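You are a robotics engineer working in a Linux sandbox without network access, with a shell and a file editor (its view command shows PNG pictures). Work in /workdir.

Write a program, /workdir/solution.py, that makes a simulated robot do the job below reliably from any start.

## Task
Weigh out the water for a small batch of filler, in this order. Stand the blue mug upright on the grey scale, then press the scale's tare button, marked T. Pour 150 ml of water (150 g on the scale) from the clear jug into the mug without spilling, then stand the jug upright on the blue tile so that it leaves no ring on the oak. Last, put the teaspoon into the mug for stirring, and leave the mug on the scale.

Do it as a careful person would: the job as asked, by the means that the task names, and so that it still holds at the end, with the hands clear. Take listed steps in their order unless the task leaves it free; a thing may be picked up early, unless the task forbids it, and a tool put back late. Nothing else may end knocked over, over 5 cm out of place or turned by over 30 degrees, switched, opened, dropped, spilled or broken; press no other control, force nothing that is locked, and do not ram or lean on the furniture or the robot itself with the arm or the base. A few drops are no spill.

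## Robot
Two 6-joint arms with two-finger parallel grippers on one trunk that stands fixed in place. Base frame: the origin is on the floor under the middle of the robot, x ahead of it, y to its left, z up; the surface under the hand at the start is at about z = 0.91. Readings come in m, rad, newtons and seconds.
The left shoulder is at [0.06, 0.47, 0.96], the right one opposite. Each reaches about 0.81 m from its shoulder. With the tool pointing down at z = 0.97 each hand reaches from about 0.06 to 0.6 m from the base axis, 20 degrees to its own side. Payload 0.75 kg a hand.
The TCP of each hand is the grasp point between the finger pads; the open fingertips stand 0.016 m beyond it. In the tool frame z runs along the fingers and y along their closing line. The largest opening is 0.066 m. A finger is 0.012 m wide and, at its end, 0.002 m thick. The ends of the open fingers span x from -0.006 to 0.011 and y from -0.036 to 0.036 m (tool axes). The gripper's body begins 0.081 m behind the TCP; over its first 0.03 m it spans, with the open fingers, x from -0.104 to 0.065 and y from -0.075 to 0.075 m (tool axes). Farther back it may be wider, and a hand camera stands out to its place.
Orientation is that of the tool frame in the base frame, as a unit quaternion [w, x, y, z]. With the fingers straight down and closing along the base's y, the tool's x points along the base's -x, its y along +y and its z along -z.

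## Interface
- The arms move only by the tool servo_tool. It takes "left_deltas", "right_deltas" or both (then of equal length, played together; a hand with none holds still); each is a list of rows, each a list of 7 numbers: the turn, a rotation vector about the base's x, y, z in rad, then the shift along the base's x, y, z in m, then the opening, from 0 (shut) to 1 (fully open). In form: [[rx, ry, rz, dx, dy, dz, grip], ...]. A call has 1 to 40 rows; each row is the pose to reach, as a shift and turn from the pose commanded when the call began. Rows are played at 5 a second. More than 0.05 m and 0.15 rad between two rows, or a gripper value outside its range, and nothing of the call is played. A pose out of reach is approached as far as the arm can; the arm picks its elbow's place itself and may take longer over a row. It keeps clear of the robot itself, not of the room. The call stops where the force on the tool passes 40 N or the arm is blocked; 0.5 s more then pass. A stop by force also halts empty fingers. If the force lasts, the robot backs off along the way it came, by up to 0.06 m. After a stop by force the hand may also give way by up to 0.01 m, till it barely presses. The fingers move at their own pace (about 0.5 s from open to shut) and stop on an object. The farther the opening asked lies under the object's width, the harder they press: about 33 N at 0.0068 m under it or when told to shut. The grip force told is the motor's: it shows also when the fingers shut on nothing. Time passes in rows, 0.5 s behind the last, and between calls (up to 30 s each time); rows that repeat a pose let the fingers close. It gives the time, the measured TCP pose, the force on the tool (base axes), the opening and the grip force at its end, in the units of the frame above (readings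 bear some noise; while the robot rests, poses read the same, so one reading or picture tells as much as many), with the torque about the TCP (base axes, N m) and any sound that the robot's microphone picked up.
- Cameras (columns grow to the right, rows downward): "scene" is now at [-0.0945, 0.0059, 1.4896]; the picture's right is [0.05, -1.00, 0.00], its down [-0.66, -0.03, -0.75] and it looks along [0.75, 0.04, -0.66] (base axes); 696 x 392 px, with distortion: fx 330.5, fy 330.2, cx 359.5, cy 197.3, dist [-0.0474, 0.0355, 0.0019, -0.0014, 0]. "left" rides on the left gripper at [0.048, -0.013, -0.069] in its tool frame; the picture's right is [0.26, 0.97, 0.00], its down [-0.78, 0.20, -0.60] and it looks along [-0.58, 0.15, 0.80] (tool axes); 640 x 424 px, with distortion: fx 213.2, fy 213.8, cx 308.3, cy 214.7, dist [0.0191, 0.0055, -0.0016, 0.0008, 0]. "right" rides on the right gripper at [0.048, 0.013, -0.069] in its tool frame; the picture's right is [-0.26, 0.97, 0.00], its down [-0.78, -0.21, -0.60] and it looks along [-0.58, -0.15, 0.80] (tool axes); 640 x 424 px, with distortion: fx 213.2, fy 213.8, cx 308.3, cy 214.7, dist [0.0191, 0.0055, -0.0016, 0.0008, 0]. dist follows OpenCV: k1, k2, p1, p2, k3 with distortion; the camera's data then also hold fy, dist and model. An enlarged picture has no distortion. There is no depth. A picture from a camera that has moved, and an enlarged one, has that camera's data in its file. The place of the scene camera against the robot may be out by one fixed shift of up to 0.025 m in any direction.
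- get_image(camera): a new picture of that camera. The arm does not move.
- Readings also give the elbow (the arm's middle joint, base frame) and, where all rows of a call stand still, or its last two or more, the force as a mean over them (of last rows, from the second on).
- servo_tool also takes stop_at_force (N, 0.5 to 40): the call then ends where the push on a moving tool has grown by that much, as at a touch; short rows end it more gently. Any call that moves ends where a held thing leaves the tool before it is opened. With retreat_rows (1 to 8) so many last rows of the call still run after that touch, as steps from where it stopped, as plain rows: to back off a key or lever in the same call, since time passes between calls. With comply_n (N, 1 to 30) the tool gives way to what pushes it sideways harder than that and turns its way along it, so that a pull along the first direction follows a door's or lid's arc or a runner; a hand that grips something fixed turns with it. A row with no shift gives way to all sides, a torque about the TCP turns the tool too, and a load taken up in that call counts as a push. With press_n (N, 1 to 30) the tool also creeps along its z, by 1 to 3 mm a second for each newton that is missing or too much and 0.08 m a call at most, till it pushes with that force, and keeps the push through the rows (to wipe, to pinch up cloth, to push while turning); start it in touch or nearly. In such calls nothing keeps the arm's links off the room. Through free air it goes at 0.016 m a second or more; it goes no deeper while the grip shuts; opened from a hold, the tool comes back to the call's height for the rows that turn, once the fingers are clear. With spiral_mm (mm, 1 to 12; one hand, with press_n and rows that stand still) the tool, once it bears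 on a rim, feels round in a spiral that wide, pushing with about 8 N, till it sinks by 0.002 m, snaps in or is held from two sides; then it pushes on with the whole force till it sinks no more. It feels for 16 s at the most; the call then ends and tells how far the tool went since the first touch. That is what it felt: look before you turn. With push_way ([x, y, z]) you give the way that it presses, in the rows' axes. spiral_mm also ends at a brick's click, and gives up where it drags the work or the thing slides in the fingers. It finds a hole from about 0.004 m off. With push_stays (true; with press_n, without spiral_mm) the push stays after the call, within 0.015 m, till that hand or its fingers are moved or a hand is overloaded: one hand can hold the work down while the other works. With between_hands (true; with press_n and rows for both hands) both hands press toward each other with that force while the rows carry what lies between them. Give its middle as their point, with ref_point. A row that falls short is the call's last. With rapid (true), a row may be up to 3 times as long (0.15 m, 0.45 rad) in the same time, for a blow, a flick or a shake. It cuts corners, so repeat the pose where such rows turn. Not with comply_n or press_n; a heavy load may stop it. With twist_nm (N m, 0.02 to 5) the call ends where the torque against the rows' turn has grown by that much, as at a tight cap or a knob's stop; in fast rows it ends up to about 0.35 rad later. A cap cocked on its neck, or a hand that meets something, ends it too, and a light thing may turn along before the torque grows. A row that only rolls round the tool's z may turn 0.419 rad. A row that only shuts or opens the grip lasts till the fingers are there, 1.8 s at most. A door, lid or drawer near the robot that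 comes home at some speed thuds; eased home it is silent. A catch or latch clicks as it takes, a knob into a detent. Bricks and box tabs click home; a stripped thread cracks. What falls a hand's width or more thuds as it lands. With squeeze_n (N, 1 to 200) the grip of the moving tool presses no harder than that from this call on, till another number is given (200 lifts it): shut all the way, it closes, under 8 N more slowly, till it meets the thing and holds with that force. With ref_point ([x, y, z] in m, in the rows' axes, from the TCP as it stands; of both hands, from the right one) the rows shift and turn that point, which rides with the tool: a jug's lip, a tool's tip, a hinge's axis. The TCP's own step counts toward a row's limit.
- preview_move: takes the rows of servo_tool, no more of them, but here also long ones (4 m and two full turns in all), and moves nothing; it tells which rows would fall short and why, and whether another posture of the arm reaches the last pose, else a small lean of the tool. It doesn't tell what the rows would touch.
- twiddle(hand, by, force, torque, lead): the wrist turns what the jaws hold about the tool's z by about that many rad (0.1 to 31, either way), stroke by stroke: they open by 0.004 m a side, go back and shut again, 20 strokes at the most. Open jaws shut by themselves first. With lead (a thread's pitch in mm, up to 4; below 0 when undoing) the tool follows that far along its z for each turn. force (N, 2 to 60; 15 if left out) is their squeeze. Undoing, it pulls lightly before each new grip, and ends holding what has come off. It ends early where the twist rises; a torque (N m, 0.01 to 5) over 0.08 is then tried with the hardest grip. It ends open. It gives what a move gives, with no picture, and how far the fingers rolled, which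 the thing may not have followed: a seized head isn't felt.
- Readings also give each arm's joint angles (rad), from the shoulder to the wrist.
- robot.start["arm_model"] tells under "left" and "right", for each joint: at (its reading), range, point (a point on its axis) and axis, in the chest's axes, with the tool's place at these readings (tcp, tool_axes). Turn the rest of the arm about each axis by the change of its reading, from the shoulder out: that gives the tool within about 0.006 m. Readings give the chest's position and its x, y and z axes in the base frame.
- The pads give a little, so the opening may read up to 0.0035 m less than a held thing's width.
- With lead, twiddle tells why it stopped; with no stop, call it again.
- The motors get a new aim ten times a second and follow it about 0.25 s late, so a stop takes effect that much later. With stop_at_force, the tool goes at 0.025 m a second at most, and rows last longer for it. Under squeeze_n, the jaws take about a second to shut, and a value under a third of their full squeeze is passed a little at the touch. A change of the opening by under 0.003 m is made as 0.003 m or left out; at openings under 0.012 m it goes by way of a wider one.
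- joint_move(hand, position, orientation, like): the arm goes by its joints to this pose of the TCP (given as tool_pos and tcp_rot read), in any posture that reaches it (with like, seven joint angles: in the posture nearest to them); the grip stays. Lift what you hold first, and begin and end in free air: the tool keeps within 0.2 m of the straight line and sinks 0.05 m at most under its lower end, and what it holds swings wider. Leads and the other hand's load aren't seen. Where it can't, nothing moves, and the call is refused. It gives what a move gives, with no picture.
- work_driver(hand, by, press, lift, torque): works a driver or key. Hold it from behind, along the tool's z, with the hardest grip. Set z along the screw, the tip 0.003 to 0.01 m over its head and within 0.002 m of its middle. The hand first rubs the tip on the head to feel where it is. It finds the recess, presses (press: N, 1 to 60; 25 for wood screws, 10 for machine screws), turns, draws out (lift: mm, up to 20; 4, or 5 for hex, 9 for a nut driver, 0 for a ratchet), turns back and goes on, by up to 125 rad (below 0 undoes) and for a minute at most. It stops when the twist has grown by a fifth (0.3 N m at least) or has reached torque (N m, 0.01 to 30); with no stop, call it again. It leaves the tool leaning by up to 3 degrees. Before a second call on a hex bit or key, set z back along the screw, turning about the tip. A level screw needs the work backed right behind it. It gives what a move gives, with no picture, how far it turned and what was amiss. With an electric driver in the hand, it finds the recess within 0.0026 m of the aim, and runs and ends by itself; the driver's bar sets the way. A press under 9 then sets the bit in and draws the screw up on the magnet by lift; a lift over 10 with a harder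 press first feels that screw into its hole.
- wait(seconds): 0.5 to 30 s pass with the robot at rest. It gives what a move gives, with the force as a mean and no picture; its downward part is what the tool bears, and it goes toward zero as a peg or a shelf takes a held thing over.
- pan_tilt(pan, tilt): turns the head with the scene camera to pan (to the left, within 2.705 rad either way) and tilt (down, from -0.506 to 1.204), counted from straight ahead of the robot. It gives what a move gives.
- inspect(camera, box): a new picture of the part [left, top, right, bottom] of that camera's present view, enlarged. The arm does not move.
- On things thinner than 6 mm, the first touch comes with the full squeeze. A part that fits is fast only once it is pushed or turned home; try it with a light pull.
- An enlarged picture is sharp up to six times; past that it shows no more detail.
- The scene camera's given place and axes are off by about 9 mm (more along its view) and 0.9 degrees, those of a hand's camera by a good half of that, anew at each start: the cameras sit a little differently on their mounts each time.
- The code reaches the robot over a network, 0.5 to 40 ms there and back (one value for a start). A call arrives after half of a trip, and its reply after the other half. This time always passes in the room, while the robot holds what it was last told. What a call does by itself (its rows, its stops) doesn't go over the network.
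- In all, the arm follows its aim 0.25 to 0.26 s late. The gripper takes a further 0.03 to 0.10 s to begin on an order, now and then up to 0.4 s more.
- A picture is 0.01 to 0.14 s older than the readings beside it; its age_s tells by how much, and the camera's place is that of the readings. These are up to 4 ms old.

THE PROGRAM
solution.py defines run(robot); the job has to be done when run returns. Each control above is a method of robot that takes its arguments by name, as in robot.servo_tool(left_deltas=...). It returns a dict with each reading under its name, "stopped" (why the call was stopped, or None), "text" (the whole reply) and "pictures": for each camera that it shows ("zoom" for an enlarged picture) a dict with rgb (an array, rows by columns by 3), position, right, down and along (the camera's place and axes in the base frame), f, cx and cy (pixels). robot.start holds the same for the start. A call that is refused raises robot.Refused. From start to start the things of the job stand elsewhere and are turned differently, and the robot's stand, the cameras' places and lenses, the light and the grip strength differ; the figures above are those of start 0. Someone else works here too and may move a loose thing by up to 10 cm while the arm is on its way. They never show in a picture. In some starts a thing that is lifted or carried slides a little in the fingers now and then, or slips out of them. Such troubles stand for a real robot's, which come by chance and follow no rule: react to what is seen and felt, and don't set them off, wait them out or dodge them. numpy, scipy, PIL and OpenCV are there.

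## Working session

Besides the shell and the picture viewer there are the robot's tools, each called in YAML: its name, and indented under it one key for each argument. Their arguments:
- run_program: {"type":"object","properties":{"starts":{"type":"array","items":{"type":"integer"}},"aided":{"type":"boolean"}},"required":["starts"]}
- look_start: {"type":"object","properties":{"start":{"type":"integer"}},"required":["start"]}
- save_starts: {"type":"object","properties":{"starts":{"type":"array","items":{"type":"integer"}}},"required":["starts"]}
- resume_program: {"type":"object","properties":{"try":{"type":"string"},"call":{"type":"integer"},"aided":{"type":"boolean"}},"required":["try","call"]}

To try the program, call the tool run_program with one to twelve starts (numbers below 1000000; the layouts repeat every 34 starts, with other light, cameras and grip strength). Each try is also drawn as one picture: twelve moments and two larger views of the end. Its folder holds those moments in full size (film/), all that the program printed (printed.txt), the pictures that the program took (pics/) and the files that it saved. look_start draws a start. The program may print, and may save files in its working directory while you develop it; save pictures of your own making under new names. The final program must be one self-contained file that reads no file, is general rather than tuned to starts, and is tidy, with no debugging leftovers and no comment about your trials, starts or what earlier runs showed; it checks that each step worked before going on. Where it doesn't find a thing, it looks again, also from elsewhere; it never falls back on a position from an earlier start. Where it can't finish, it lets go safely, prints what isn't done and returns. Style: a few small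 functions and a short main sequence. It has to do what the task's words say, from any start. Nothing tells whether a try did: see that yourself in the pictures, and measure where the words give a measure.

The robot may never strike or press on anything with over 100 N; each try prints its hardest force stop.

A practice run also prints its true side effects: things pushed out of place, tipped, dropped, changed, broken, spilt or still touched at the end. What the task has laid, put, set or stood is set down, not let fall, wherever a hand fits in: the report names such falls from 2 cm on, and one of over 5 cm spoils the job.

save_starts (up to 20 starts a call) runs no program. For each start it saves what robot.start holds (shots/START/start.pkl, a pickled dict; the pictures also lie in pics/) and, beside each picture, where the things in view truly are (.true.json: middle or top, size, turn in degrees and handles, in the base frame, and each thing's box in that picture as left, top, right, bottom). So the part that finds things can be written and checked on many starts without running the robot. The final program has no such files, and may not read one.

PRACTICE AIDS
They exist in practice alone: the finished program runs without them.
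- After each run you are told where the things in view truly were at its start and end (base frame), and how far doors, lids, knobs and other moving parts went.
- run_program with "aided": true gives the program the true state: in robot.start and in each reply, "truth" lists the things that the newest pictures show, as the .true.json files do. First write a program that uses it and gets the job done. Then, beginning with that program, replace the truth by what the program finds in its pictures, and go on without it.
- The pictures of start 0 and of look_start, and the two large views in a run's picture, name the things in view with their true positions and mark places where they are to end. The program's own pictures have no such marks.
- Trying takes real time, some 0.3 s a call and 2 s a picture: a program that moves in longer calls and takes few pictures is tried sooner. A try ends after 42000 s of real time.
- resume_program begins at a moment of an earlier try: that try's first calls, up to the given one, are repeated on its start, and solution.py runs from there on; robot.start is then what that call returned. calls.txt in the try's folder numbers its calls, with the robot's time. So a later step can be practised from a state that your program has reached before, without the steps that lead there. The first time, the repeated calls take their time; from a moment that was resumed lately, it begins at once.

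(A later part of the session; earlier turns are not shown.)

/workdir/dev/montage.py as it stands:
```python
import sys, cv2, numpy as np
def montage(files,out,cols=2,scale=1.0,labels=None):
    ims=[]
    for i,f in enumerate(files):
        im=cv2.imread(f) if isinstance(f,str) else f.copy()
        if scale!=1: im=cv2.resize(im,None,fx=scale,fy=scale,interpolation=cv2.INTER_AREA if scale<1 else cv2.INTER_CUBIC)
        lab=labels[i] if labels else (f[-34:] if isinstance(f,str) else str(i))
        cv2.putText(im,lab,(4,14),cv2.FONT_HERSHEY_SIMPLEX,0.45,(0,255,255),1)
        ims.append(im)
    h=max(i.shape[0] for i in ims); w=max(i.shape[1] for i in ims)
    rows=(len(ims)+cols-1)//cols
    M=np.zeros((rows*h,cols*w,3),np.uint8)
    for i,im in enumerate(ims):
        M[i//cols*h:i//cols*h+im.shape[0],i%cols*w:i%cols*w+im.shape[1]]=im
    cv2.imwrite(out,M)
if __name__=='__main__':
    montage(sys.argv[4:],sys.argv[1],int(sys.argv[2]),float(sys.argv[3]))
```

```bash
cd /workdir; cat parts/p5.py; cat parts/p6.py
```

```text
def skin(name):
    """Points all over a thing, in its own frame."""
    if name == 'spoon':
        return np.vstack([SPOON_BOWL[::3], SPOON_SIDE[::3] * [1, 0, 1]])
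    foot, top = WALL[name]
    rings = [arc(foot + (top - foot) * k + 0.001, HEIGHT[name] * k, 17) for k in np.linspace(0, 1, 9)]
    return np.vstack(rings + [HANDLE[name][::2] * [1.07, 1, 1]])


SKIN = {name: skin(name) for name in ('mug', 'jug', 'spoon')}


class Arm:
    """One arm. Its poses are true poses in the map; it makes up for its own drift, sag and friction."""

    def __init__(self, robot, side, table):
        self.robot, self.side, self.table = robot, side, table
        self.sent = self.reading()
        self.goal, self.friction = solve(side, self.sent), FRICTION[0]
        self.sag, self.slack = np.zeros(6), np.zeros(6)
        self.drift, self.offset = Drift(side), np.zeros(6)
        self.opening, self.climb, self.load, self.hold = self.width(), 1, None, np.eye(4)
        self.home, self.wide = None, View(robot.start['pictures'][side])
        self.wide.camera = inv(self.sent) @ self.wide.camera
        self.mount = find_mount(self.wide, self.opening)
        table.arms.append(self)

    def other(self):
        return next(arm for arm in self.table.arms if arm is not self)

    def read(self, name):
        return self.table.reply[f'{self.side}_{name}']

    def width(self):
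        return self.read('grip_width')

    def reading(self):
        pose = shift(*self.read('tool_pos'))
        pose[:3, :3] = Rotation.from_quat(np.roll(self.read('tcp_rot'), -1)).as_matrix()
        return pose

    def pose(self, joints=None):
        joints = solve(self.side, self.reading()) if joints is None else joints
        return nudge(links(self.side, joints)[2], self.drift.mean(joints))

    def joints_for(self, pose):
        rough = solve(self.side, nudge(pose, -self.offset), REACH)
        return solve(self.side, nudge(pose, -self.drift.mean(rough)), REACH)

    def reaches(self, pose):
        joints = self.joints_for(pose)
        return np.abs(joints - np.clip(joints, LOWEST, HIGHEST)).max() < 0.03

    def balls(self, pose=None, opening=None):
        """Balls that enclose the fingers (the first eight), the hand and the forearm."""
        pose, opening = self.pose() if pose is None else pose, self.width() if opening is None else opening
        fingers = FINGER + [0, opening / 2, 0, 0]
        local = np.vstack([fingers, fingers * [1, -1, 1, 1], GRIPPER])
        elbow, wrist, _ = links(self.side, solve(self.side, pose))
        forearm = np.c_[np.linspace(wrist[:3, 3], elbow[:3, 3], 7)[1:], np.full(6, 0.04)]
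        return np.vstack([np.c_[put(pose, local[:, :3]), local[:, 3]], forearm])

    def spare(self, poses, reserve=0.0):
        """How far these poses lie within the arm's reach, less a reserve; the last centimetres count little."""
        spare = REACH - max(size(wrist_of(self.side, pose) - self.offset[:3]) for pose in poses)
        return max(spare - 0.01 - reserve, min(spare, spare / (3 + 100 * reserve)))

    def ease(self, poses):
        """How far these poses lie within the arm's reach and its joints' limits, a radian counting as 0.1 m."""
        joints = np.array([solve(self.side, nudge(pose, -self.offset), REACH) for pose in poses])
        return min(self.spare(poses), 0.1 * np.c_[np.delete(joints - LOWEST, 2, 1), HIGHEST - joints].min())

    def room(self, poses, things, opening, touched=(), load=None, hold=None):
        """The least margin over these poses, up to 0.035 m. Fingers and load may meet what is touched."""
        least = min(self.ease(poses), 0.035)
        if least < -0.01:
            return least
        balls = np.array([self.balls(pose, opening) for pose in poses])
        ends, rest = balls[:, :8].reshape(-1, 4), balls[:, 8:].reshape(-1, 4)
        if load:
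            points = np.vstack([put(pose @ hold, SKIN[load]) for pose in poses])
            ends = np.vstack([ends, np.c_[points, np.zeros(len(points))]])
        low = rest if 'table' in touched else np.vstack([ends, rest])
        things = dict(without(things, load), trunk=flat(-0.05, 0, 0))
        return min(least, clearance(rest, things), clearance(ends, without(things, *touched)),
                   (low[:, 2] - low[:, 3]).min() - TABLE)

    def play(self, goals, push=0.0, stops=3):
        """Move through these joint positions, bearing down with push newtons.

        A vessel is carried in short stretches, since a change of the opening tells that it has slid.
        Near full stretch friction alone can trip the force limit; there the move goes on after so many stops.
        """
        aims, (lift, stride) = [self.sent], (1.2, 3) if self.load in RADIUS else (0, 40)
        for goal in goals:
            upward = levers(self.side, goal)[2]
            self.friction, droop = [1, -upward[1]] @ FRICTION, [1, -upward[1]] @ DROOP
            self.slack, self.goal = np.clip(self.slack + 7 * (goal - self.goal), -self.friction, self.friction), goal
            lead = self.sag + self.slack - droop + (lift - push) * upward / STIFFNESS
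            joints = np.clip(goal + lead, LOWEST - 0.03, HIGHEST + 0.02)
            aims += between(aims[-1], links(self.side, joints)[2], 0.045, 0.14)
        for first in range(1, len(aims), stride):
            part, width = aims[first:first + stride], self.width()
            rows = [np.r_[np.roll(gap(self.sent, aim), 3), min(1, self.opening / WIDEST)].tolist() for aim in part]
            reply = self.table.reply = self.robot.servo_tool(**{self.side + '_deltas': rows})
            self.sent = part[-1]
            stopped = reply['stopped'] or ('out of reach' if 'out of reach' in reply['text'] else '')
            if stopped:
                self.sent = self.reading()
                self.relax()
            if self.load and (self.width() < 0.0005 or 'left the' in stopped):
                name, self.load = self.load, None
                self.relax()
                raise Trouble(f'the {name} has slipped out of the {self.side} hand')
            if self.load in RADIUS and abs(self.width() - width) > 0.0012:
                self.relax()
                raise Slid(f'the {self.load} has slid in the {self.side} hand')
            if 'force' in stopped and stops and size(wrist_of(self.side, self.sent)) > REACH - 0.08:
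                return self.play(goals[size(np.array(goals) - self.goal).argmin():], push, stops - 1)
            if stopped:
                raise Stopped(f'the {self.side} arm was {stopped}')

    def descend(self, pose, push=0.0):
        """Come down from just above a pose until the hand or its load bears; a halt higher up may be mere friction."""
        self.follow([shift(z=0.014) @ pose], 0.006)
        try:
            halts = 0
            for height in np.arange(0.006, -0.036, -0.004):
                before = self.reading()[2, 3]
                self.play([self.joints_for(shift(z=height) @ pose)], stops=int(height > 0))
                firm = self.read('force')[2] > 15
                halts = halts + 1 if before - self.reading()[2, 3] < (0.0028 if firm else 0.0012) else 0
                if height < 0 and halts > max(self.pose()[2, 3] - pose[2, 3], 0) / 0.003:
                    break
            if push:
                self.play([self.goal], push, 0)
        except (Stopped, Slid):
            if self.pose()[2, 3] > pose[2, 3] + 0.01:
                raise

    def relax(self):
        """Take the place where the arm is as its goal."""
        self.goal, self.slack = solve(self.side, self.reading()), np.zeros(6)

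    def settle(self, within=0.0015):
        """Work off what the soft joints still lack of their goal, unless something is in the way."""
        for _ in range(5):
            miss = gap(self.reading(), links(self.side, self.goal)[2])
            if size(miss[:3]) < within and size(miss[3:]) < 10 * within:
                return
            if self.read('force')[2] > 20:
                self.relax()
                raise Stopped(f'the {self.side} hand bears on something')
            lack = self.goal - solve(self.side, self.reading())
            onward = self.slack * np.sign(lack) > 0.8 * self.friction
            self.sag = np.clip(self.sag + 0.9 * lack * (onward | (np.abs(lack) > self.friction)), -0.06, 0.06)
            self.slack = np.where(np.abs(lack) > 0.002, np.sign(lack) * self.friction, self.slack)
            self.play([self.goal])

    def follow(self, poses, step=0.015, within=0.0015):
        """Move on straight lines through these poses."""
        way = [self.pose(self.goal)]
        for pose in poses:
            way += between(way[-1], pose, step, 4 * step)
        self.play([self.joints_for(pose) for pose in way[1:]])
        self.settle(within)

    def free_ways(self, target):
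        """Ways to a pose by the joints, lower ones first; the spoon rises away from the edge."""
        start = self.pose(self.goal)
        for slope, rise in product((0.8, 0) if self.load else [0], (0, 0.004, 0.025, 0.05, 0.08, 0.12, 0.16)):
            ends, top = [], max(start[2, 3], target[2, 3]) + rise
            for pose in (start, target):
                lift = min(top - pose[2, 3], 0.02 * (rise > 0) + 2 * rise)
                aside = target[:2, 3] - pose[:2, 3] if slope else SHOULDER[self.side][:2] - pose[:2, 3]
                ends.append(shift(*((slope or 0.35) * lift * aside / (size(aside) + 1e-9)), lift) @ pose)
            first, last = (np.clip(self.joints_for(pose), LOWEST + 0.1, HIGHEST - 0.1) for pose in ends)
            count = int(max(np.abs(last - first)[:3].sum() / 0.07, np.abs(last - first).max() / 0.12)) + 2
            across = [self.pose(joints) for joints in np.linspace(first, last, count)]
            yield between(start, ends[0]) * (rise > 0) + across + between(ends[1], target)

    def low_ways(self, target):
        """Ways for a vessel, upright and just clear of what is below. Those come first on which it could fall least."""
        start, ways = self.pose(self.goal), []
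        direct = gap(start, target)
        across = np.cross(direct[:3], [0, 0, 1]) / (size(direct[:2]) + 1e-9)
        for share, bow, twist in grid((0.1, 0.3, 0.5, 0.9), np.arange(-5, 6) * 0.04, (0, -0.35, 0.35)):
            via = nudge(nudge(start, share * direct), np.r_[bow * across, 0, 0, twist])
            if bow and (via @ self.hold)[0, 3] < WORKTOP[0][0] + 0.05:
                continue
            poses = np.array([start] + between(start, via, 0.015, 0.06) + between(via, target, 0.015, 0.06))
            points, index = np.array([put(pose @ self.hold, SKIN[self.load]) for pose in poses]), np.arange(len(poses))
            margin = np.minimum(0.004 + 0.007 * np.minimum(index, index[::-1]), 0.028)
            clear = poses[:, 2, 3] + 0.022 - hanging(points, self.table.things, margin[:, None]).min(1)
            for rise in (0, 0.02, 0.05, 0.1):
                needs = np.r_[start[2, 3], clear[1:-1] + rise, target[2, 3]]
                heights = (needs - 0.015 * np.abs(index[:, None] - index)).max(1)
                heights = np.min([heights, needs[0] + 0.025 * index, needs[-1] + 0.025 * index[::-1]], 0)
                lifts = heights - poses[:, 2, 3]
                falls = np.maximum(points[..., 2].min(1) + lifts - TABLE - 0.015, 0.007)
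                way = [shift(z=lift) @ pose for lift, pose in zip(lifts, poses)]
                ways.append((falls.sum() + 0.1 * abs(twist), way))
        return [way[1:] for _, way in sorted(ways, key=lambda entry: entry[0])]

    def travel(self, target, within=0.003):
        """Go to a pose by the lowest way that keeps clear of everything; a load needs less room below."""
        def room(poses):
            hold = self.hold @ shift(z=0.01)
            return self.room(poses, self.table.things, max(self.width(), self.opening), (), self.load, hold)

        enough = min(0.028, room([self.pose(self.goal)]), room([target])) - 0.004
        most, chosen = -1, None
        for way in self.low_ways(target) if self.load in RADIUS else self.free_ways(target):
            if room(way[::3]) > most and (margin := room(way)) > most:
                goals = [self.joints_for(pose) for pose in way]
                if np.abs(np.diff([self.goal] + goals, axis=0)).max() < 0.5:
                    most, chosen = margin, goals
            if most > enough:
                break
        if most < min(enough, 0.004):
            raise NoWay(f'the {self.side} arm has no clear way')
        self.play(chosen)
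        self.settle(within)

    def grip(self, opening):
        self.opening = opening
        self.play([self.goal])

    def park(self):
        side = np.sign(SHOULDER[self.side][1])
        self.travel(tool([0.3, 0.52 * side, 1.175], 0.15 * side, 1.25), 0.02)

    def view(self, box=None, finest=1e4):
        """A picture from the hand's camera, or an enlarged part of it, with the fingers and the other arm masked."""
        if box is None:
            view = View(self.robot.get_image(camera=self.side)['pictures'][self.side])
        else:
            view = View(self.robot.inspect(camera=self.side, box=box)['pictures']['zoom'], finest)
        view.camera = self.mount
        profile = (0, 0.005), (0.03, 0.017), (0.05, 0.04), (0.075, 0.05)
        for side, stretch in product((-1, 1), (profile[:2], profile[1:])):
            view.hide([[0.0025 + across * (0.007 + flare * back), side * (self.width() / 2 + out), 0.018 - back]
                       for back, thick in stretch for across in (-1, 1)
                       for out, flare in ((-0.002, 0.25), (thick, 0.05))])
        view.camera = self.pose() @ self.mount
        view.hide_balls(self.other().balls())
        return view

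    def zoom(self, points, name=None, finest=450):
        self.wide.camera = self.pose() @ self.mount
        view = self.view(self.wide.box_round(points), finest)
        view.oak = self.wide.oak
        return view

    def look(self):
        """Find the hand's true pose from what its camera sees of the map. Gives the picture."""
        view, joints = self.view(), solve(self.side, self.reading())
        bare = view.mask.copy()
        if self.load:
            view.hide(hull_of(self.load, self.pose() @ self.hold, 0.006))
        motion, spread, matches = register([view], self.table.things, self.pose()[:3, 3], self.drift.covariance(joints))
        if matches >= 50:
            error = gap(self.reading(), inv(motion) @ self.pose())
            self.drift.add(joints, error, 16 * spread + np.diag([0.0008] * 3 + [0.003] * 3) ** 2)
            self.offset = self.drift.mean(joints) * [1, 1, 1, 0, 0, 0]
        view.camera, view.mask, self.wide = self.pose() @ self.mount, bare, view
        view.find_oak()
        return view

    def vessel_hold(self):
        """How the vessel sits in the hand, from its camera and the head's; it may have swung down."""
        own, fits = self.look(), []
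        pose, guess = self.pose(), self.pose() @ self.hold
        head, pivot = self.table.zoom(hull_of(self.load, guess, 0.05)), put(pose, [0, 0, 0.005])
< truncated lines 277-298 >
...])).max()

    def check_hold(self):
        if self.track() > 0.028:
            raise Slid(f'the {self.load} has slid in the {self.side} hand')

    def headroom(self):
        """How far the load hangs over the table, the scale and the tile."""
        bases = {name: self.table.things[name] for name in BASE.values()}
        return hanging(put(self.pose() @ self.hold, SKIN[self.load]), bases).min()

    def hoist(self):
        """Lift the load clear of what is under it, also if it gives in the fingers meanwhile."""
        for _ in range(3):
            if self.headroom() < 0.01:
                with suppress(Slid):
                    self.follow([shift(z=0.022 - max(self.headroom(), 0)) @ self.pose(self.goal)], 0.008, 0.003)
                self.track()


# ------------------------------------------------------------------------------------- planning
# An option is a triple of margin (m of room and reach to spare), merit and plan.

def best(options, what):
    """The plan with the highest score among those that have a margin at all."""
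    margin, _, plan = top(options)
    if margin < 0:
        raise NoWay(f'there is no way to {what}')
    return plan


def top(options):
    """The option with the highest score, in which the first millimetres of margin count most."""
    def score(option):
        return option[1] + np.interp(option[0], [0, 0.008, 0.018, 0.035], [-0.05, 0.008, 0.018, 0.027])

    return max((option for option in options if option[0] > 0.002), default=(-1, 0, None), key=score)


# The tool's pose in the thing's frame, the opening to come with, and 1 to come in from above or 0 to come straight.
Grasp = namedtuple('Grasp', 'pose opening climb')


def grasps(name, kind):
    """Ways to hold a thing, with their merits."""
    if kind == 'loop':
        # With one finger through its handle, the full jug can't swing down.
        return [(Grasp(tool((0.0785, 0, 0.076), side * (np.pi / 2 + skew), pitch) @ shift(z=0.016), 0.034, 0),
                 -0.03 * (pitch - 0.5) ** 2 - 0.01 * abs(skew - 0.15))
                for side, skew, pitch in grid((-1, 1), (0.15, 0.35), (0.35, 0.5, 0.7))]
    if kind == 'handle':
        # The fingers hold best where they cross the handle's upper corner.
        return [(Grasp(tool((0.044, 0, 0.072 - 0.023 * np.tan(pitch)), np.pi, pitch), 0.06, 1),
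                 -0.004 - 0.14 * (pitch - 0.75) ** 2) for pitch in (0.6, 0.75, 0.9)]
    if kind == 'stem':
        return [(Grasp(tool((-0.03, 0, 0.001), turn, pitch), opening, 1), opening - 0.03 - 0.02 * abs(pitch - 1.5))
                for turn, pitch, opening in grid((0, np.pi), (1.4, 0.85, 1.0, 1.2, 1.57, 1.75), (0.03, 0.02))]
    # Only a flat hand reaches a far rim, and it can't dip in as deep.
    pitches = (0.9, 1.05, 1.2, 1.45) if kind == 'rim' else (0.4, 0.52, 0.64, 0.75)
    depths = np.interp(pitches, [0.4, 0.75], [0.008, 0.022])
    pinches = [(tool((0.0365, way * depth / 2 / np.tan(pitch), HEIGHT[name] - depth), way * np.pi / 2, pitch), pitch)
               for way, (pitch, depth) in product((-1, 1), zip(pitches, depths))]
    return [(Grasp(rot('z', angle) @ pose, 0.03, 1), -0.2 * min(pitch - 1.25, 0) ** 2)
            for angle, (pose, pitch) in product(np.linspace(1.25, TURN - 1.25, 13), pinches)]


def backed(pose, distance, climb=1):
    """The pose from which the tool comes in: back along its fingers and, with climb, as far up."""
    way = np.array([0, 0, climb]) - pose[:3, 2]
    return shift(*(distance * way / size(way))) @ pose


def hover(arm, pose):
    """The pose, well within reach, from which the hand's camera has a good look at what the tool is to meet."""
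    pose = shift(z=0.012) @ pose @ shift(z=-0.095)
    wrist = wrist_of(arm.side, pose)
    return shift(*wrist * min((REACH - 0.035) / size(wrist) - 1, 0)) @ pose


def outward(arm, pose):
    return heading(pose[:3, 3] - SHOULDER[arm.side])


def facing(arm, pose, hold):
    """The yaw of a thing at this pose with which the wrist that holds it lies between it and the shoulder."""
    return outward(arm, pose) - heading(-put(inv(hold), [0, 0, -HAND]))


def pick_room(arm, name, place, grasp):
    pose, things = place @ grasp.pose, {**arm.table.things, name: place}
    touched = (name, 'table', 'scale') if place[2, 3] > TABLE + 0.012 else (name, 'table')
    poses = [pose, backed(pose, 0.035, grasp.climb), hover(arm, pose), shift(z=0.028) @ pose]
    return arm.room(poses, things, grasp.opening, touched)


def grips(arms, name, kinds, uses):
    """Options to take a thing so that each use, which gives options for an arm and a hold, has room too.

    No hold turns out quite as planned, so a use that leaves few options has little margin.
    """
    for arm, kind in product(arms, kinds):
        for grasp, merit in grasps(name, kind):
            margin = pick_room(arm, name, arm.table.things[name], grasp)
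            for use in uses if margin > 0.002 else ():
                options = [option for option in use(arm, inv(grasp.pose)) if option[0] > 0.002]
                later, worth, _ = top(options)
                margin, merit = min(margin, later, 0.003 * len(options)), merit + worth
            yield margin, merit, (arm, grasp)


def passage(arm, name, hold, pose):
    """How easily the arm brings a thing straight from where it is to this pose of the tool."""
    start = arm.pose() if arm.load else shift(z=0.022) @ arm.table.things[name] @ inv(hold)
    way = [start] + between(start, pose, 0.07, 0.3)
    jump = np.abs(np.diff([solve(arm.side, pose) for pose in way], axis=0)).max()
    return arm.ease(way[1:]) if jump < 0.9 and abs(gap(start, pose)[5]) < 2.9 else -1


def placings(name, places, support, arm, hold):
    """Options to set a thing down at one of these places, each a pair of pose and merit."""
    things = arm.table.things
    for place, merit in places:
        pose = place @ inv(hold)
        if arm.ease([pose]) > 0.002 and (ease := passage(arm, name, hold, shift(z=0.03) @ pose)) > 0.002:
            margin = arm.room([pose, shift(z=0.028) @ pose], things, 0.03, (support, 'table'), name, hold)
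            sweep = gap(arm.pose() @ hold if arm.load else things[name], place)[5]
            yield min(margin, ease), merit - 0.002 * abs(sweep), place


def scale_places(table):
    """Places for the mug, with merits: near the scale's middle, in both arms' reach, clear of button and jug."""
    things, scale = table.things, table.things['scale']
    pourer, setter = sorted(table.arms, key=lambda arm: SHOULDER[arm.side] @ (things['mug'] - things['jug'])[:3, 3])
    jug_side = outward(pourer, scale) + 1.83 * np.sign(SHOULDER[pourer.side][1])
    options = list(presses(table.arms, without(things, 'mug')))
    margins = np.array([margin for margin, _, _ in options])
    hands = np.array([np.vstack([arm.balls(pose, 0), arm.balls(backed(pose, 0.05), 0)]) for *_, (arm, pose) in options])

    def cost(place, weight=0):
        pouring, setting = (size((place[:3, 3] - SHOULDER[arm.side])[:2]) for arm in (pourer, setter))
        pressing = np.minimum(margins, clearance(hands, dict(mug=place))).max()
        return (size((place[:3, 3] - put(scale, [0, 0.012, 0]))[:2]) + 4 * max(pouring - 0.73, 0)
                + weight * max(setting - 0.63, 0) + 12 * max(0.01 - pressing, 0))

    def merit(place):
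        off_controls = size(put(place, [0.07, 0, 0]) - put(scale, [BUTTON, DISPLAY])).min()
        under_jug = max(np.cos(heading(place[:, 0]) - jug_side) - 0.4, 0)
        return 0.2 * min(off_controls - 0.1, 0) - 0.04 * under_jug - 0.25 * cost(place)

    spots = grid(np.arange(-6, 7) * 0.007, np.arange(-4, 8) * 0.007, [HEIGHT['scale']])
    spots = [scale @ shift(*spot) @ rot('z', heading(spot - BUTTON)) for spot in spots if size(spot - BUTTON) > 0.085]
    chosen = {np.argmin([cost(spot, weight) for spot in spots]) for weight in (0, 1.4, 3)}
    places = [spots[k] @ rot('z', yaw) for k in chosen for yaw in np.arange(0, TURN, TURN / 24)]
    return [(place, merit(place)) for place in places]


def tile_places(arm, hold):
    """Options to stand the jug on the tile."""
    tile = arm.table.things['tile']
    places = [(flat(*put(tile, [along, 0, 0])[:2], facing(arm, tile, hold) + swing, TABLE + HEIGHT['tile']),
               -0.3 * abs(along) - 0.005 * abs(swing))
              for along, swing in grid(np.arange(-2, 3) * 0.012, np.arange(-5, 6) * 0.2)]
    return placings('jug', places, 'tile', arm, hold)


def handy_places(arm, name, grasp):
    """Places on the table near a thing's own, with merits, the best first: where this grasp is easy, else nearer.

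    A hand that holds a thing to one side of it has most freedom when it is turned to the other.
    """
    pose, hold, places = arm.table.things[name], inv(grasp.pose), []
    for pull, aside, swing in grid((-0.025, 0, 0.03, 0.07, 0.12), (-0.03, 0, 0.03), np.arange(-12, 13) * 0.25):
        spot = put(flat(*pose[:2, 3], outward(arm, pose)), [-pull, aside, 0])[:2]
        place = flat(*spot, facing(arm, pose, hold) - 7 * hold[1, 3] + swing)
        room, far = pick_room(arm, name, place, grasp), max(size(spot - SHOULDER[arm.side][:2]) - 0.66, 0)
        if spot[0] > WORKTOP[0][0] + 0.07:
            places.append((place, max(room, -0.02) - 0.012 * abs(swing) - 0.1 * np.hypot(pull, aside) - 0.5 * far))
    return sorted(places, key=lambda entry: -entry[1])


def presses(arms, things):
    """Options to press the tare button with the lowest corner of the shut fingers."""
    button = things['scale'] @ shift(*BUTTON)
    for arm, swing, pitch, roll in product(arms, np.arange(-4, 5) * 0.3, np.arange(0.65, 1.6, 0.13), (0, -0.7, 0.7)):
        pose = tool(button[:3, 3], outward(arm, button) + swing, pitch, roll)
        pose = pose @ shift(*(np.tanh(4 * pose[2, :2]) * [0.004, 0.002]))
        margin = arm.room([pose, backed(pose, 0.05)], things, 0, ('scale', 'table'))
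        yield margin, 0.012 * pitch - 0.003 * abs(roll), (arm, pose)


def pouring(arm, way, lip, tilt):
    """The jug's pose, tilted toward the heading way over the part of its rim at the angle lip from its handle."""
    mug = arm.table.things['mug']
    toward = SHOULDER[arm.side][:2] - mug[:2, 3]
    aim = mug[:2, 3] + toward / size(toward) * np.clip(size(toward) - 0.78, 0, 0.007)
    back = np.interp(tilt, [0, 0.6, 0.85], [0.062, 0.017, 0.003])
    steep = max(tilt, 0.6)
    over = (0.016 + (RADIUS['mug'] - min(back, 0.017)) * np.cos(steep)) / np.sin(steep)
    return (flat(*aim, way, mug[2, 3] + HEIGHT['mug'] + over) @ shift(-back) @ rot('y', tilt)
            @ shift(-0.039, 0, -HEIGHT['jug']) @ rot('z', -lip))


def pour_poses(arm, way, lip, hold):
    return [pouring(arm, way, lip, tilt) @ inv(hold) for tilt in (0, 0.3, 0.6, 0.85, 1.15, 1.47)]


def apart(balls, others):
    return (size(balls[:, None, :3] - others[:, :3]) - balls[:, 3:] - others[:, 3]).min()


def swept(arm, hold, poses):
    """Balls round an arm and the jug in its hand, over these poses of the tool."""
    jug = [np.c_[put(pose @ hold, grid([0], [0], (0.02, 0.06, 0.1))), np.full(3, 0.047)] for pose in poses]
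    return np.vstack(jug + [arm.balls(pose, 0.01) for pose in poses])


def sight(things, camera, balls):
    """By how much, up to 0.015 m, the lines from a camera to the display pass the things and these balls."""
    points = np.linspace(display_corners(things['scale']), camera[:3, 3], 50).reshape(-1, 3)
    lines = np.c_[points, np.zeros(len(points))]
    return min(clearance(lines, without(things, 'scale', 'jug')), apart(lines, balls), 0.015)


def pours(arm, hold):
    """Options to pour from the jug: way, lip, and whether the head camera sees the display meanwhile.

    The pour begins well short of full stretch, where lifting the jug would trip the force limit.
    """
    things = arm.table.things
    for swing, lip in grid(np.arange(-6, 7) * 0.2, np.pi + np.arange(-3, 4) * 0.23):
        way = facing(arm, things['mug'], hold) + swing + lip
        poses = pour_poses(arm, way, lip, hold)
        if arm.ease(poses) > 0.002 and np.abs(np.diff([solve(arm.side, pose) for pose in poses], axis=0)).max() < 1.0:
            jug = np.vstack([put(pose @ hold, SKIN['jug']) for pose in poses])
            if clearance(np.c_[jug, np.zeros(len(jug))], dict(mug=things['mug'])) > 0.009:
                seen = max(sight(things, arm.table.wide.camera, swept(arm, hold, poses[2:])), 0)
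                merit = 2 * seen - 0.02 * abs(lip - np.pi) - 0.003 * abs(swing)
                margin = min(arm.room(poses, things, 0.01, ('mug',), 'jug', hold), passage(arm, 'jug', hold, poses[0]),
                             arm.spare(poses[:1], 0.025))
                yield margin, merit, (way, lip, seen > 0.005)


def lookouts(arm, busy):
    """Options to watch the scale's display with a free hand, clear of the balls that the other one sweeps."""
    things = arm.table.things
    display = things['scale'] @ shift(*DISPLAY)
    for swing, pitch, distance in grid(np.arange(-4, 5) * 0.3, (0.6, 0.8, 1.0, 1.2), (0.17, 0.22, 0.28)):
        pose = tool(display[:3, 3], outward(arm, display) + swing, pitch) @ shift(z=-distance)
        if arm.ease([pose]) > 0.002:
            margin = min(arm.room([pose], things, WIDEST), apart(arm.balls(pose, WIDEST), busy) - 0.02)
            merit = 3 * sight(things, pose @ arm.mount, busy) - 0.02 * arm.table.blind(pose @ arm.mount)
            yield margin, merit - 0.003 * abs(swing) - 0.01 * abs(pitch - 0.9), pose


def watched_pours(arm):
    """Options to pour from the jug as it is held: way, lip and, if the other hand must watch, what it has to avoid."""
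    table = arm.table
    for margin, merit, (way, lip, seen) in pours(arm, arm.hold):
        if seen and not table.blind(table.wide.camera):
            yield margin, merit + 0.05, (way, lip, None)
        elif margin > 0.002:
            busy = swept(arm, arm.hold, pour_poses(arm, way, lip, arm.hold) + [arm.pose()])
            room, worth, _ = top(lookouts(arm.other(), busy))
            yield margin, merit + max(room + worth, 0) / 2, (way, lip, busy if room > 0 else None)


def dips(arm, hold):
    """Options to hold the spoon upright in the mug, its bowl just over the bottom."""
    things = arm.table.things
    mug = things['mug']
    for swing, lean in grid(np.arange(-4, 5) * 0.25, (-0.24, -0.12, 0, 0.12, 0.24)):
        spoon = (flat(*mug[:2, 3], outward(arm, mug) + swing, mug[2, 3] + 0.055) @ rot('y', np.pi / 2 + lean)
                 @ rot('x', np.pi) @ shift(-0.03, 0, -0.008))
        pose = spoon @ inv(hold)
        poses = [pose, shift(z=0.05) @ pose, shift(z=0.11) @ pose, backed(pose, 0.05)]
        fingers, hand = (clearance(part, dict(mug=mug)) for part in np.split(arm.balls(pose, 0.02), [8]))
        margin = min(arm.room(poses, things, 0.02, ('mug', 'scale'), 'spoon', hold), fingers + 0.01, hand - 0.005)
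        yield margin, -0.003 * abs(swing) - 0.01 * abs(lean), pose
```

```bash
cd /workdir; ls runs/057_start150/pics | grep png | tail -n 100 | head -n 45 | tr '\n' ' '; sed -n 275,300p parts/p5.py; grep -n "SPOON" parts/p1.py parts/p2.py parts/p3.py parts/p4.py
```

```text
364_zoom.png 365_left.png 370_left.png 371_zoom.png 372_scene.png 374_zoom.png 375_left.png 376_left.png 377_zoom.png 378_scene.png 385_zoom.png 393_zoom.png 404_zoom.png 405_zoom.png 406_zoom.png 409_zoom.png 410_left.png 413_zoom.png 414_left.png 423_zoom.png 424_left.png 427_scene.png 431_zoom.png 432_left.png 443_zoom.png 444_zoom.png 447_zoom.png 448_zoom.png 449_zoom.png 450_zoom.png 451_zoom.png 452_zoom.png 453_zoom.png 454_zoom.png 455_zoom.png 456_zoom.png 457_zoom.png 459_left.png 460_zoom.png 461_zoom.png 462_zoom.png 463_zoom.png 465_left.png 466_zoom.png 467_zoom.png         pose, guess = self.pose(), self.pose() @ self.hold
        head, pivot = self.table.zoom(hull_of(self.load, guess, 0.05)), put(pose, [0, 0, 0.005])
        ray, hinge = (pivot - head.camera[:3, 3]) / size(pivot - head.camera[:3, 3]), pose[:3, 1]
        spread = block_diag(0.004 ** 2 * (np.eye(3) - 0.7 * np.outer(ray, ray)),
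                            0.045 ** 2 * (np.eye(3) + 4 * np.outer(hinge, hinge)))
        down = hinge * np.sign(np.cross(guess[:3, 3] - pivot, [0, 0, -1]) @ hinge)
        for swing in (0, 0.25, 0.5, 0.8):
            swung = nudge(shift(*pivot), np.r_[0, 0, 0, swing * down]) @ shift(*-pivot) @ guess
            motion, _, matches = register([head, own], {self.load: swung}, pivot, spread)
            if matches > 22:
                fits.append(motion @ swung)

        def score(fit):
            return sum(view.agreement(*view.trace(edges_of(self.load, fit, view.camera)[None]), 2.5)[0]
                       for view in (head, own)) - 0.1 * size(gap(guess, fit)[3:])

        return inv(pose) @ max(fits, key=score, default=guess)

    def track(self):
        """Bring a vessel's place in the hand up to date. Gives how far it has moved."""
        if self.load not in RADIUS:
            return 0
        before, self.hold = self.hold, self.vessel_hold()
        return size(put(self.hold, SKIN[self.load]) - put(before, SKIN[self.load])).max()

    def check_hold(self):
parts/p2.py:10:SPOON_BOWL = arc(1, 0, 25) * [0.0225, 0.0145, 0] + [0.048, 0, 0.009]
parts/p2.py:11:SPOON_SIDE = through([[-0.068, 0.004, 0.001], [-0.05, 0.0045, 0.001], [-0.03, 0.004, 0.003],
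parts/p2.py:13:SPOON_END = arc(0.004, 0.001, 7, 1.9, 4.4) - [0.066, 0, 0]
parts/p2.py:73:        edges = curves(SPOON_BOWL, SPOON_SIDE, SPOON_SIDE * [1, -1, 1], SPOON_END)
parts/p2.py:90:        bowl, stem = SPOON_BOWL[:-1:2] - [0.048, 0, 0], SPOON_SIDE[::2] * [1, 0, 1] - [0.048, 0, 0]
```

```bash
cd /workdir; cat parts/p2.py; sed -n 1,75p parts/p1.py
```

```text
# --------------------------------------------------------------------------------------- shapes
# An edge is a row of point and tangent. Which edges show depends on the eye's place.

HANDLE = dict(
    mug=through([[0.042, 0, 0.076], [0.054, 0, 0.08], [0.066, 0, 0.074], [0.0725, 0, 0.058],
                 [0.069, 0, 0.04], [0.059, 0, 0.026], [0.043, 0, 0.016]], 0.006),
    jug=through([[0.043, 0, 0.104], [0.069, 0, 0.103], [0.079, 0, 0.092], [0.0775, 0, 0.04],
                 [0.068, 0, 0.028], [0.04, 0, 0.025]], 0.006))
WALL = dict(mug=(0.039, 0.039), jug=(0.0343, 0.0388), cup=(0.0345, 0.04))
SPOON_BOWL = arc(1, 0, 25) * [0.0225, 0.0145, 0] + [0.048, 0, 0.009]
SPOON_SIDE = through([[-0.068, 0.004, 0.001], [-0.05, 0.0045, 0.001], [-0.03, 0.004, 0.003],
                      [0.0, 0.0026, 0.009], [0.02, 0.002, 0.012]], 0.006)
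SPOON_END = arc(0.004, 0.001, 7, 1.9, 4.4) - [0.066, 0, 0]
SCALE_TOP = outline(0.17, 0.22, 0.02, 0.0175, 0.009)
SCALE_FACE = [outline(0.06, 0.024, 0.0005, 0, 0.004) + DISPLAY, arc(0.009, -0.0015, 13) + BUTTON]
TILE_TOP = outline(0.15, 0.075, 0.0005, 0.008, 0.008)


def curves(*lines):
    return np.vstack([np.c_[line, np.gradient(line, axis=0)] for line in lines])


def carried(pose, edges):
    return np.c_[put(pose, edges[:, :3]), edges[:, 3:] @ pose[:3, :3].T]


def plate_edges(top, low, eye):
    edges = curves(top)
    facing = (eye[0] - edges[:, 0]) * edges[:, 4] > (eye[1] - edges[:, 1]) * edges[:, 3]
    edges[facing, 2] = low
    return edges


def wall_edges(name, eye):
    (foot, top), height, front = WALL[name], HEIGHT[name], heading(eye)
    half = np.arccos(np.clip((foot + (top - foot) * eye[2] / height) / size(eye[:2]), 0.01, 0.9))
    low, high = arc(foot, 0, 2, front - half, front + half), arc(top, height, 2, front - half, front + half)
    sides = np.linspace(low, high, 16)[1:-1]
    return curves(sides[:, 0], sides[:, 1],
                  arc(RADIUS[name] - 0.0007, height - 0.0007, 20, front + 1.6, front + 4.68),
                  arc(RADIUS[name] - 0.0018, height, 14 if name == 'mug' else 6, front - 1.3, front + 1.3),
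                  arc(foot - 0.0008 * (name == 'mug'), 0.0015, 14, front - half + 0.2, front + half - 0.2))


def handle_edges(name, eye):
    middle = HANDLE[name]
    across = np.cross(np.gradient(middle, axis=0), eye - middle)
    across *= np.array([0.005, 0.007, 0.005]) / size(across)[:, None]
    edges = curves(middle + across, middle - across)
    if name == 'mug':
        edges[hidden_by('mug', np.eye(4), edges[:, :3], eye), 2] = 10
    return edges


def hidden_by(name, pose, points, eye, more=0.0):
    """Which points a vessel hides from the eye."""
    points, eye = put(inv(pose), points), put(inv(pose), eye)
    rays = (eye - points) / size((eye - points)[:, :2])[:, None]
    nearest = -(points * rays)[:, :2].sum(1)
    chord = nearest ** 2 - size(points[:, :2]) ** 2 + (RADIUS[name] + more) ** 2
    entry = nearest - np.sqrt(np.abs(chord))
    return (chord > 0) & (nearest > 0) & (points[:, 2] + entry * rays[:, 2] < HEIGHT[name] + more)


def edges_of(name, pose, camera, handle=True):
    """The edges of a thing at this pose, in the base frame."""
    eye = put(inv(pose), camera[:3, 3])
    if name == 'scale':
        edges = np.vstack([plate_edges(SCALE_TOP, 0.011, eye), curves(*SCALE_FACE)])
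    elif name == 'tile':
        edges = plate_edges(TILE_TOP, 0.005, eye)
    elif name == 'spoon':
        edges = curves(SPOON_BOWL, SPOON_SIDE, SPOON_SIDE * [1, -1, 1], SPOON_END)
    elif handle and name in HANDLE:
        edges = np.vstack([wall_edges(name, eye), handle_edges(name, eye)])
    else:
        edges = wall_edges(name, eye)
    return carried(pose, edges)


def patch_of(name):
    """Points on a thing and points just beside it; a vessel is taken to face the camera with its x."""
    if name in RADIUS:
        foot, top = WALL[name]
        wall = [arc(foot + (top - foot) * k, HEIGHT[name] * k, 5, -1.1, 1.1) for k in (0.1, 0.35, 0.6, 0.85)]
        beside = [grid([0], [-top - 0.01, top + 0.01], HEIGHT[name] * np.array([0.3, 0.55, 0.8])),
                  arc(foot + 0.012, 0, 6, -1.3, 1.3), arc(top + 0.012, HEIGHT[name], 6, 1.9, 4.4)]
        return np.vstack(wall), np.vstack(beside)
    if name == 'spoon':
        bowl, stem = SPOON_BOWL[:-1:2] - [0.048, 0, 0], SPOON_SIDE[::2] * [1, 0, 1] - [0.048, 0, 0]
        return (np.vstack([bowl * [0.75, 0.7, 1], stem]),
                np.vstack([bowl[[0, 1, 2, 3, 4, 8, 9, 10, 11]] * [1.4, 1.7, 1], stem + [0, 0.014, 0],
                           stem - [0, 0.014, 0]]))
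    length, width = (0.17, 0.22) if name == 'scale' else (0.15, 0.075)
    inner, outer = (outline(length + more, width + more, 0.02, HEIGHT[name] / 2, 0.025) for more in (-0.025, 0.025))
    return np.vstack([inner, inner[::3] * [0.5, 0.4, 1]]), outer


# ------------------------------------------------------------------------------------- pictures

class View:
    """A picture with its camera. The mask marks what is hidden in it."""

    def __init__(self, picture, finest=1e4):
        scale = min(1.0, finest / picture['f'])
        self.rgb = cv2.resize(picture['rgb'], None, fx=scale, fy=scale, interpolation=cv2.INTER_AREA)
        self.focal = np.array([picture['f'], picture.get('fy', picture['f'])]) * scale
        self.centre = (np.array([picture['cx'], picture['cy']]) + 0.5) * scale - 0.5
        self.lens = picture.get('dist', np.zeros(5))
        self.camera = shift(*picture['position'])
        axes = np.c_[picture['right'], picture['down'], picture['along']]
        self.camera[:3, :3] = Rotation.from_matrix(axes).as_matrix()
        log = cv2.GaussianBlur(np.log(self.rgb.astype(np.float32) + 8), (0, 0), 0.8)
        self.colour = log @ np.float32([[0.33, -1.6, -1.2], [0.34, 0, 2.4], [0.33, 1.6, -1.2]])
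        self.extent = np.array(self.rgb.shape[1::-1])
        self.mask, self.oak = np.zeros(self.rgb.shape[:2], np.uint8), 0.0

    def project(self, points, camera=None):
        camera = self.camera if camera is None else camera
        local = (np.asarray(points) - camera[:3, 3]) @ camera[:3, :3]
        x, y = (local[..., k] / np.maximum(local[..., 2], 1e-3) for k in (0, 1))
        k1, k2, p1, p2, _ = self.lens
        r = np.minimum(x * x + y * y, 6)
        bulge = 1 + k1 * r + k2 * r * r
        pixels = np.stack([x * bulge + 2 * p1 * x * y + p2 * (r + 2 * x * x),
                           y * bulge + 2 * p2 * x * y + p1 * (r + 2 * y * y)], -1)
        return np.clip(pixels * self.focal + self.centre, -5000, 5000)

    def box_round(self, points):
        pixels = self.project(points)
        half = self.extent / 2 * np.clip((np.ptp(pixels, axis=0) / self.extent).max(), 1 / 6, 1)
        middle = np.clip((pixels.min(0) + pixels.max(0)) / 2, half, self.extent - half)
        return [int(k) for k in (*(middle - half), *(middle + half))]

    def sample(self, image, pixels):
        pixels = np.float32(pixels).reshape(len(pixels), -1, 2)
        return cv2.remap(image, pixels, None, cv2.INTER_LINEAR, borderMode=cv2.BORDER_REPLICATE)

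    def find_oak(self):
        """Note how blue the bare table looks."""
        pixels = self.project(grid(np.arange(0.3, 0.7, 0.01), np.arange(-0.4, 0.4, 0.01), [TABLE]))
        seen = self.sample(self.colour, pixels)[self.shows(pixels), 0, 1]
        self.oak = np.median(seen) if len(seen) else 0.0

    def shows(self, pixels):
        inside = ((pixels > 3) & (pixels < self.extent - 4)).all(-1)
        return inside & (self.sample(self.mask, pixels).reshape(inside.shape) == 0)

    def hide(self, points):
        cv2.fillConvexPoly(self.mask, cv2.convexHull(np.int32(self.project(points))), 1)

    def hide_balls(self, balls):
        depths = put(inv(self.camera), balls[:, :3])[:, 2]
        for pixel, radius, depth in zip(self.project(balls[:, :3]), balls[:, 3], depths):
            if depth > 0.1:
                cv2.circle(self.mask, pixel.astype(int).tolist(), int(self.focal[0] * (radius + 0.003) / depth), 1, -1)

    def trace(self, edges, camera=None):
        """Where the edges lie in the picture, and their normals there."""
        pixels = self.project(edges[..., :3], camera)
        along = self.project(edges[..., :3] + 0.01 * edges[..., 3:], camera) - pixels
        return pixels, along[..., ::-1] * [1, -1] / (size(along)[..., None] + 1e-12)

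    def agreement(self, pixels, normals, blur=1.0, unseen=0.0):
        """For each of several guesses, how well the picture's edges run with the guessed ones."""
        smooth = cv2.GaussianBlur(self.colour, (0, 0), blur) * blur
        dx, dy = (self.sample(cv2.Sobel(smooth, -1, *way) / 8, pixels) for way in ((1, 0), (0, 1)))
        nx, ny = normals[..., :1], normals[..., 1:]
        across, along = size(dx * nx + dy * ny), size(dx * ny - dy * nx)
        return np.where(self.shows(pixels), (across - along) / (across + along + 0.05), unseen).mean(1)

    def snap(self, pixels, normals, reach):
        """The strongest edge near each pixel, and how far it is to be trusted."""
        steps = np.arange(-reach - 1, reach + 1.01, 0.5)
        line = pixels[:, None] + steps[:, None] * normals[:, None]
        along = normals[:, None, ::-1] * [1, -1]
        profile = sum(self.sample(self.colour, line + k * along) for k in (-1.5, 0, 1.5)) / 3
        slope, steps = size(profile[:, 4:] - profile[:, :-4]), steps[2:-2]
        best = np.clip((slope * np.exp(-0.8 * (steps / reach) ** 2)).argmax(1), 1, len(steps) - 2)
        before, peak, after = (slope[np.arange(len(best)), best + k] for k in (-1, 0, 1))
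        offset = steps[best] + np.clip((after - before) / np.maximum(2 * peak - before - after, 1e-6), -2, 2) / 4
        return pixels + offset[:, None] * normals, self.shows(pixels) * np.minimum(peak / 0.12, 1)


def fit_edges(views, model, spread, reaches, start=None):
    """Fit x, known to lie near 0 within spread, so that model(x, i) = (camera, edges) matches view i.

    Gives x, the share of the visible edge points that match, their number, and the covariance of x.
    """
    spread = np.asarray(spread, float)
    x = np.zeros(len(spread)) if start is None else np.array(start, float)

    def traced(x):
        return [view.trace(*model(x, i)[::-1]) for i, view in enumerate(views)]

    for reach in reaches:
        traces = traced(x)
        normals = np.vstack([normal for _, normal in traces])
        snaps = [view.snap(*trace, reach) for view, trace in zip(views, traces)]
        found, trust = (np.concatenate(part) for part in zip(*snaps))

        def misfit(x):
            return ((np.vstack([pixels for pixels, _ in traced(x)]) - found) * normals).sum(1) * trust

        blur = np.concatenate([view.focal[0] * 0.0005 / size(edges[:, :3] - camera[:3, 3])
                               for i, view in enumerate(views) for camera, edges in [model(x, i)]])
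        miss, noise = misfit(x), np.hypot(max(0.35, reach / 5), blur)
        slopes = np.stack([(misfit(x + 1e-4 * step) - miss) / 1e-4 for step in np.diag(spread)], 1)
        slopes[np.abs(slopes).max(1) > 3000] = 0
        for _ in range(4):
            weight = 1 / (noise ** 2 + miss ** 2)
            normal = slopes.T @ (weight[:, None] * slopes) + np.eye(len(x))
            x = x - spread * np.linalg.solve(normal, slopes.T @ (weight * miss) + x / spread)
            miss = misfit(x)
    matches = np.sum((np.abs(miss) < np.hypot(0.7, blur) * trust) & (trust > 0.5))
    return x, matches / max(np.sum(trust > 0), 20), matches, np.linalg.inv(normal) * np.outer(spread, spread)


"""Weigh out the water for a batch of filler.

The head camera maps the table, each hand's camera tells where that hand truly is in the map, and
every move is planned against the map. The pour is steered by reading the scale's display.
Poses are 4x4 matrices; a thing's frame stands at its foot, with x along its handle or length.
"""
import time
from collections import namedtuple
from contextlib import suppress
from functools import partial
from itertools import islice, product

import cv2
import numpy as np
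from scipy.linalg import block_diag
from scipy.spatial.transform import Rotation

TARGET = 150  # grams of water
TILT_STEP = 0.026  # rad by which the jug is tilted between two readings
EBB = 11  # grams a second that go on flowing while the jug is held still
AFTERFLOW = 6.5  # grams that arrive while it is tipped back
TABLE = 0.91
TURN = 2 * np.pi
RADIUS = dict(mug=0.039, jug=0.0425, cup=0.0435)
HEIGHT = dict(mug=0.095, jug=0.12, cup=0.113, scale=0.018, tile=0.008, spoon=0.014)
HALF = dict(scale=(0.085, 0.11), tile=(0.075, 0.0375), spoon=(0.07, 0.015))
BASE = dict(mug='scale', jug='tile', spoon='scale')
BUTTON = np.array([0.055, -0.086, 0.021])
DISPLAY = np.array([0.0, -0.085, 0.018])


class Trouble(Exception):
    """A step can't be finished."""


class Stopped(Trouble):
    """The robot has cut a move short."""


class Slid(Trouble):
    """The load has moved in the fingers."""


class NoWay(Trouble):
    """The arm lacks the room or the reach."""


# ------------------------------------------------------------------------------------- geometry

def rot(axis, angle):
    """The pose turned about x, y or z."""
    i, j = dict(x=(1, 2), y=(2, 0), z=(0, 1))[axis]
    pose = np.eye(4)
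    pose[i, i] = pose[j, j] = np.cos(angle)
    pose[j, i], pose[i, j] = np.sin(angle), -np.sin(angle)
    return pose


def shift(x=0.0, y=0.0, z=0.0):
    pose = np.eye(4)
    pose[:3, 3] = x, y, z
    return pose


def inv(pose):
    return np.linalg.inv(pose)


def flat(x, y, yaw, z=TABLE):
    return shift(x, y, z) @ rot('z', yaw)


def heading(vector):
    return np.arctan2(vector[1], vector[0])
```

```bash
cd /workdir; R=runs/057_start150/pics; python dev/montage.py /tmp/m.png 3 0.72 $R/409_zoom.png $R/413_zoom.png $R/423_zoom.png $R/424_left.png $R/427_scene.png $R/431_zoom.png $R/432_left.png $R/443_zoom.png; sed -n 80,140p dev/dbg.py
```

```text
            return r
        g.__doc__=f.__doc__; setattr(obj,name,g)
    def xy(P): return '(%.0f %.0f %.0f y%.0f t%.0f)'%(*(1000*P[:3,3]),np.degrees(heading(P[:,0])),np.degrees(np.arccos(min(1,P[2,2]))))
    wrap(sol,'match',lambda r,v,n,p:'%s %s'%(n,r and round(r,2)))
    wrap(sol,'read_display',lambda r,*a:'%.2f %d'%r)
    wrap(sol,'register',lambda r,v,t,p,c:'%s n%d %s'%(list(t) if len(t)==1 else '',r[2],1000*gap(shift(*p),r[0]@shift(*p))))
    wrap(sol,'locate',lambda r,v,n,*a:'%s %s %.2f'%(n,xy(r[0]),r[1]))
    wrap(Table,'search',lambda r,t,n,e,*_:'%s %s'%(n,r and xy(t.things[n])))
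    wrap(Table,'update',lambda r,t,n:'%s %s %s'%(n,r,xy(t.things[n])))
    def tr(r,a):
        P=a.pose()@a.hold; o='%.0f '%(1000*r)+xy(P)
        if aided and 'A' in S:
            t=truths(spy).get(N[a.load]); P=S['A']@P
            if t: o+=' ERR %s yaw %.0f tilt %.0f'%(1000*(put(P,MID[a.load])-t['centre']),t['yaw'],t['tilt'])
        return o
    wrap(Arm,'track',tr); wrap(Arm,'descend',lambda r,a,p,*_:1000*gap(p,a.pose()))
    for n in('take','set_down','release','put_back','recover','bring_round','stream','weigh','watch'): wrap(sol,n,None,True)
    sp=sol.spin
    def spin(views,name,pose,*a):
        r=sp(views,name,pose,*a)
        if len(views)>1: pickle.dump((views,name,pose),open('spin_%d.pkl'%spy.n,'wb')); spy.note('-- spin',name,xy(pose),xy(r))
        return r
    sol.spin=spin
    at=sol.attempt
    def attempt(step,table):
        spy.note('== STEP',step.__doc__,'wall %.0f cpu %.0f'%(time.time()-T0,time.process_time()))
        if aided and 'A' not in S and len(table.things)>3: S['A']=align(table.things,truths(spy))
        spy.table=table; checkpoint(step.__name__,table); return at(step,table)
    sol.attempt=attempt
    return spy
def resume(robot,run,tag,aided=False):
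    spy,table,_=restore('/workdir/runs/%s/ck_%s.pkl'%(run,tag),robot); instrument(spy,aided)
    steps=[survey,stand_mug,tare,pour,stand_jug,add_spoon]; steps=steps[[s.__name__ for s in steps].index(tag):]
    return table,steps
def picture(path):
    import json
    d=json.load(open(path.replace('.png','.json'))); d=d.get('camera',d) if isinstance(d.get('camera'),dict) else d
    d['rgb']=cv2.imread(path)[...,::-1].copy()
    for k in('position','right','down','along','dist'):
        if k in d: d[k]=np.array(d[k])
    return d

def adopt(table,robot):
    for a in table.arms:
        table.reply=robot.start; a.sent=a.reading(); a.relax(); a.opening=a.width(); a.load=None
```

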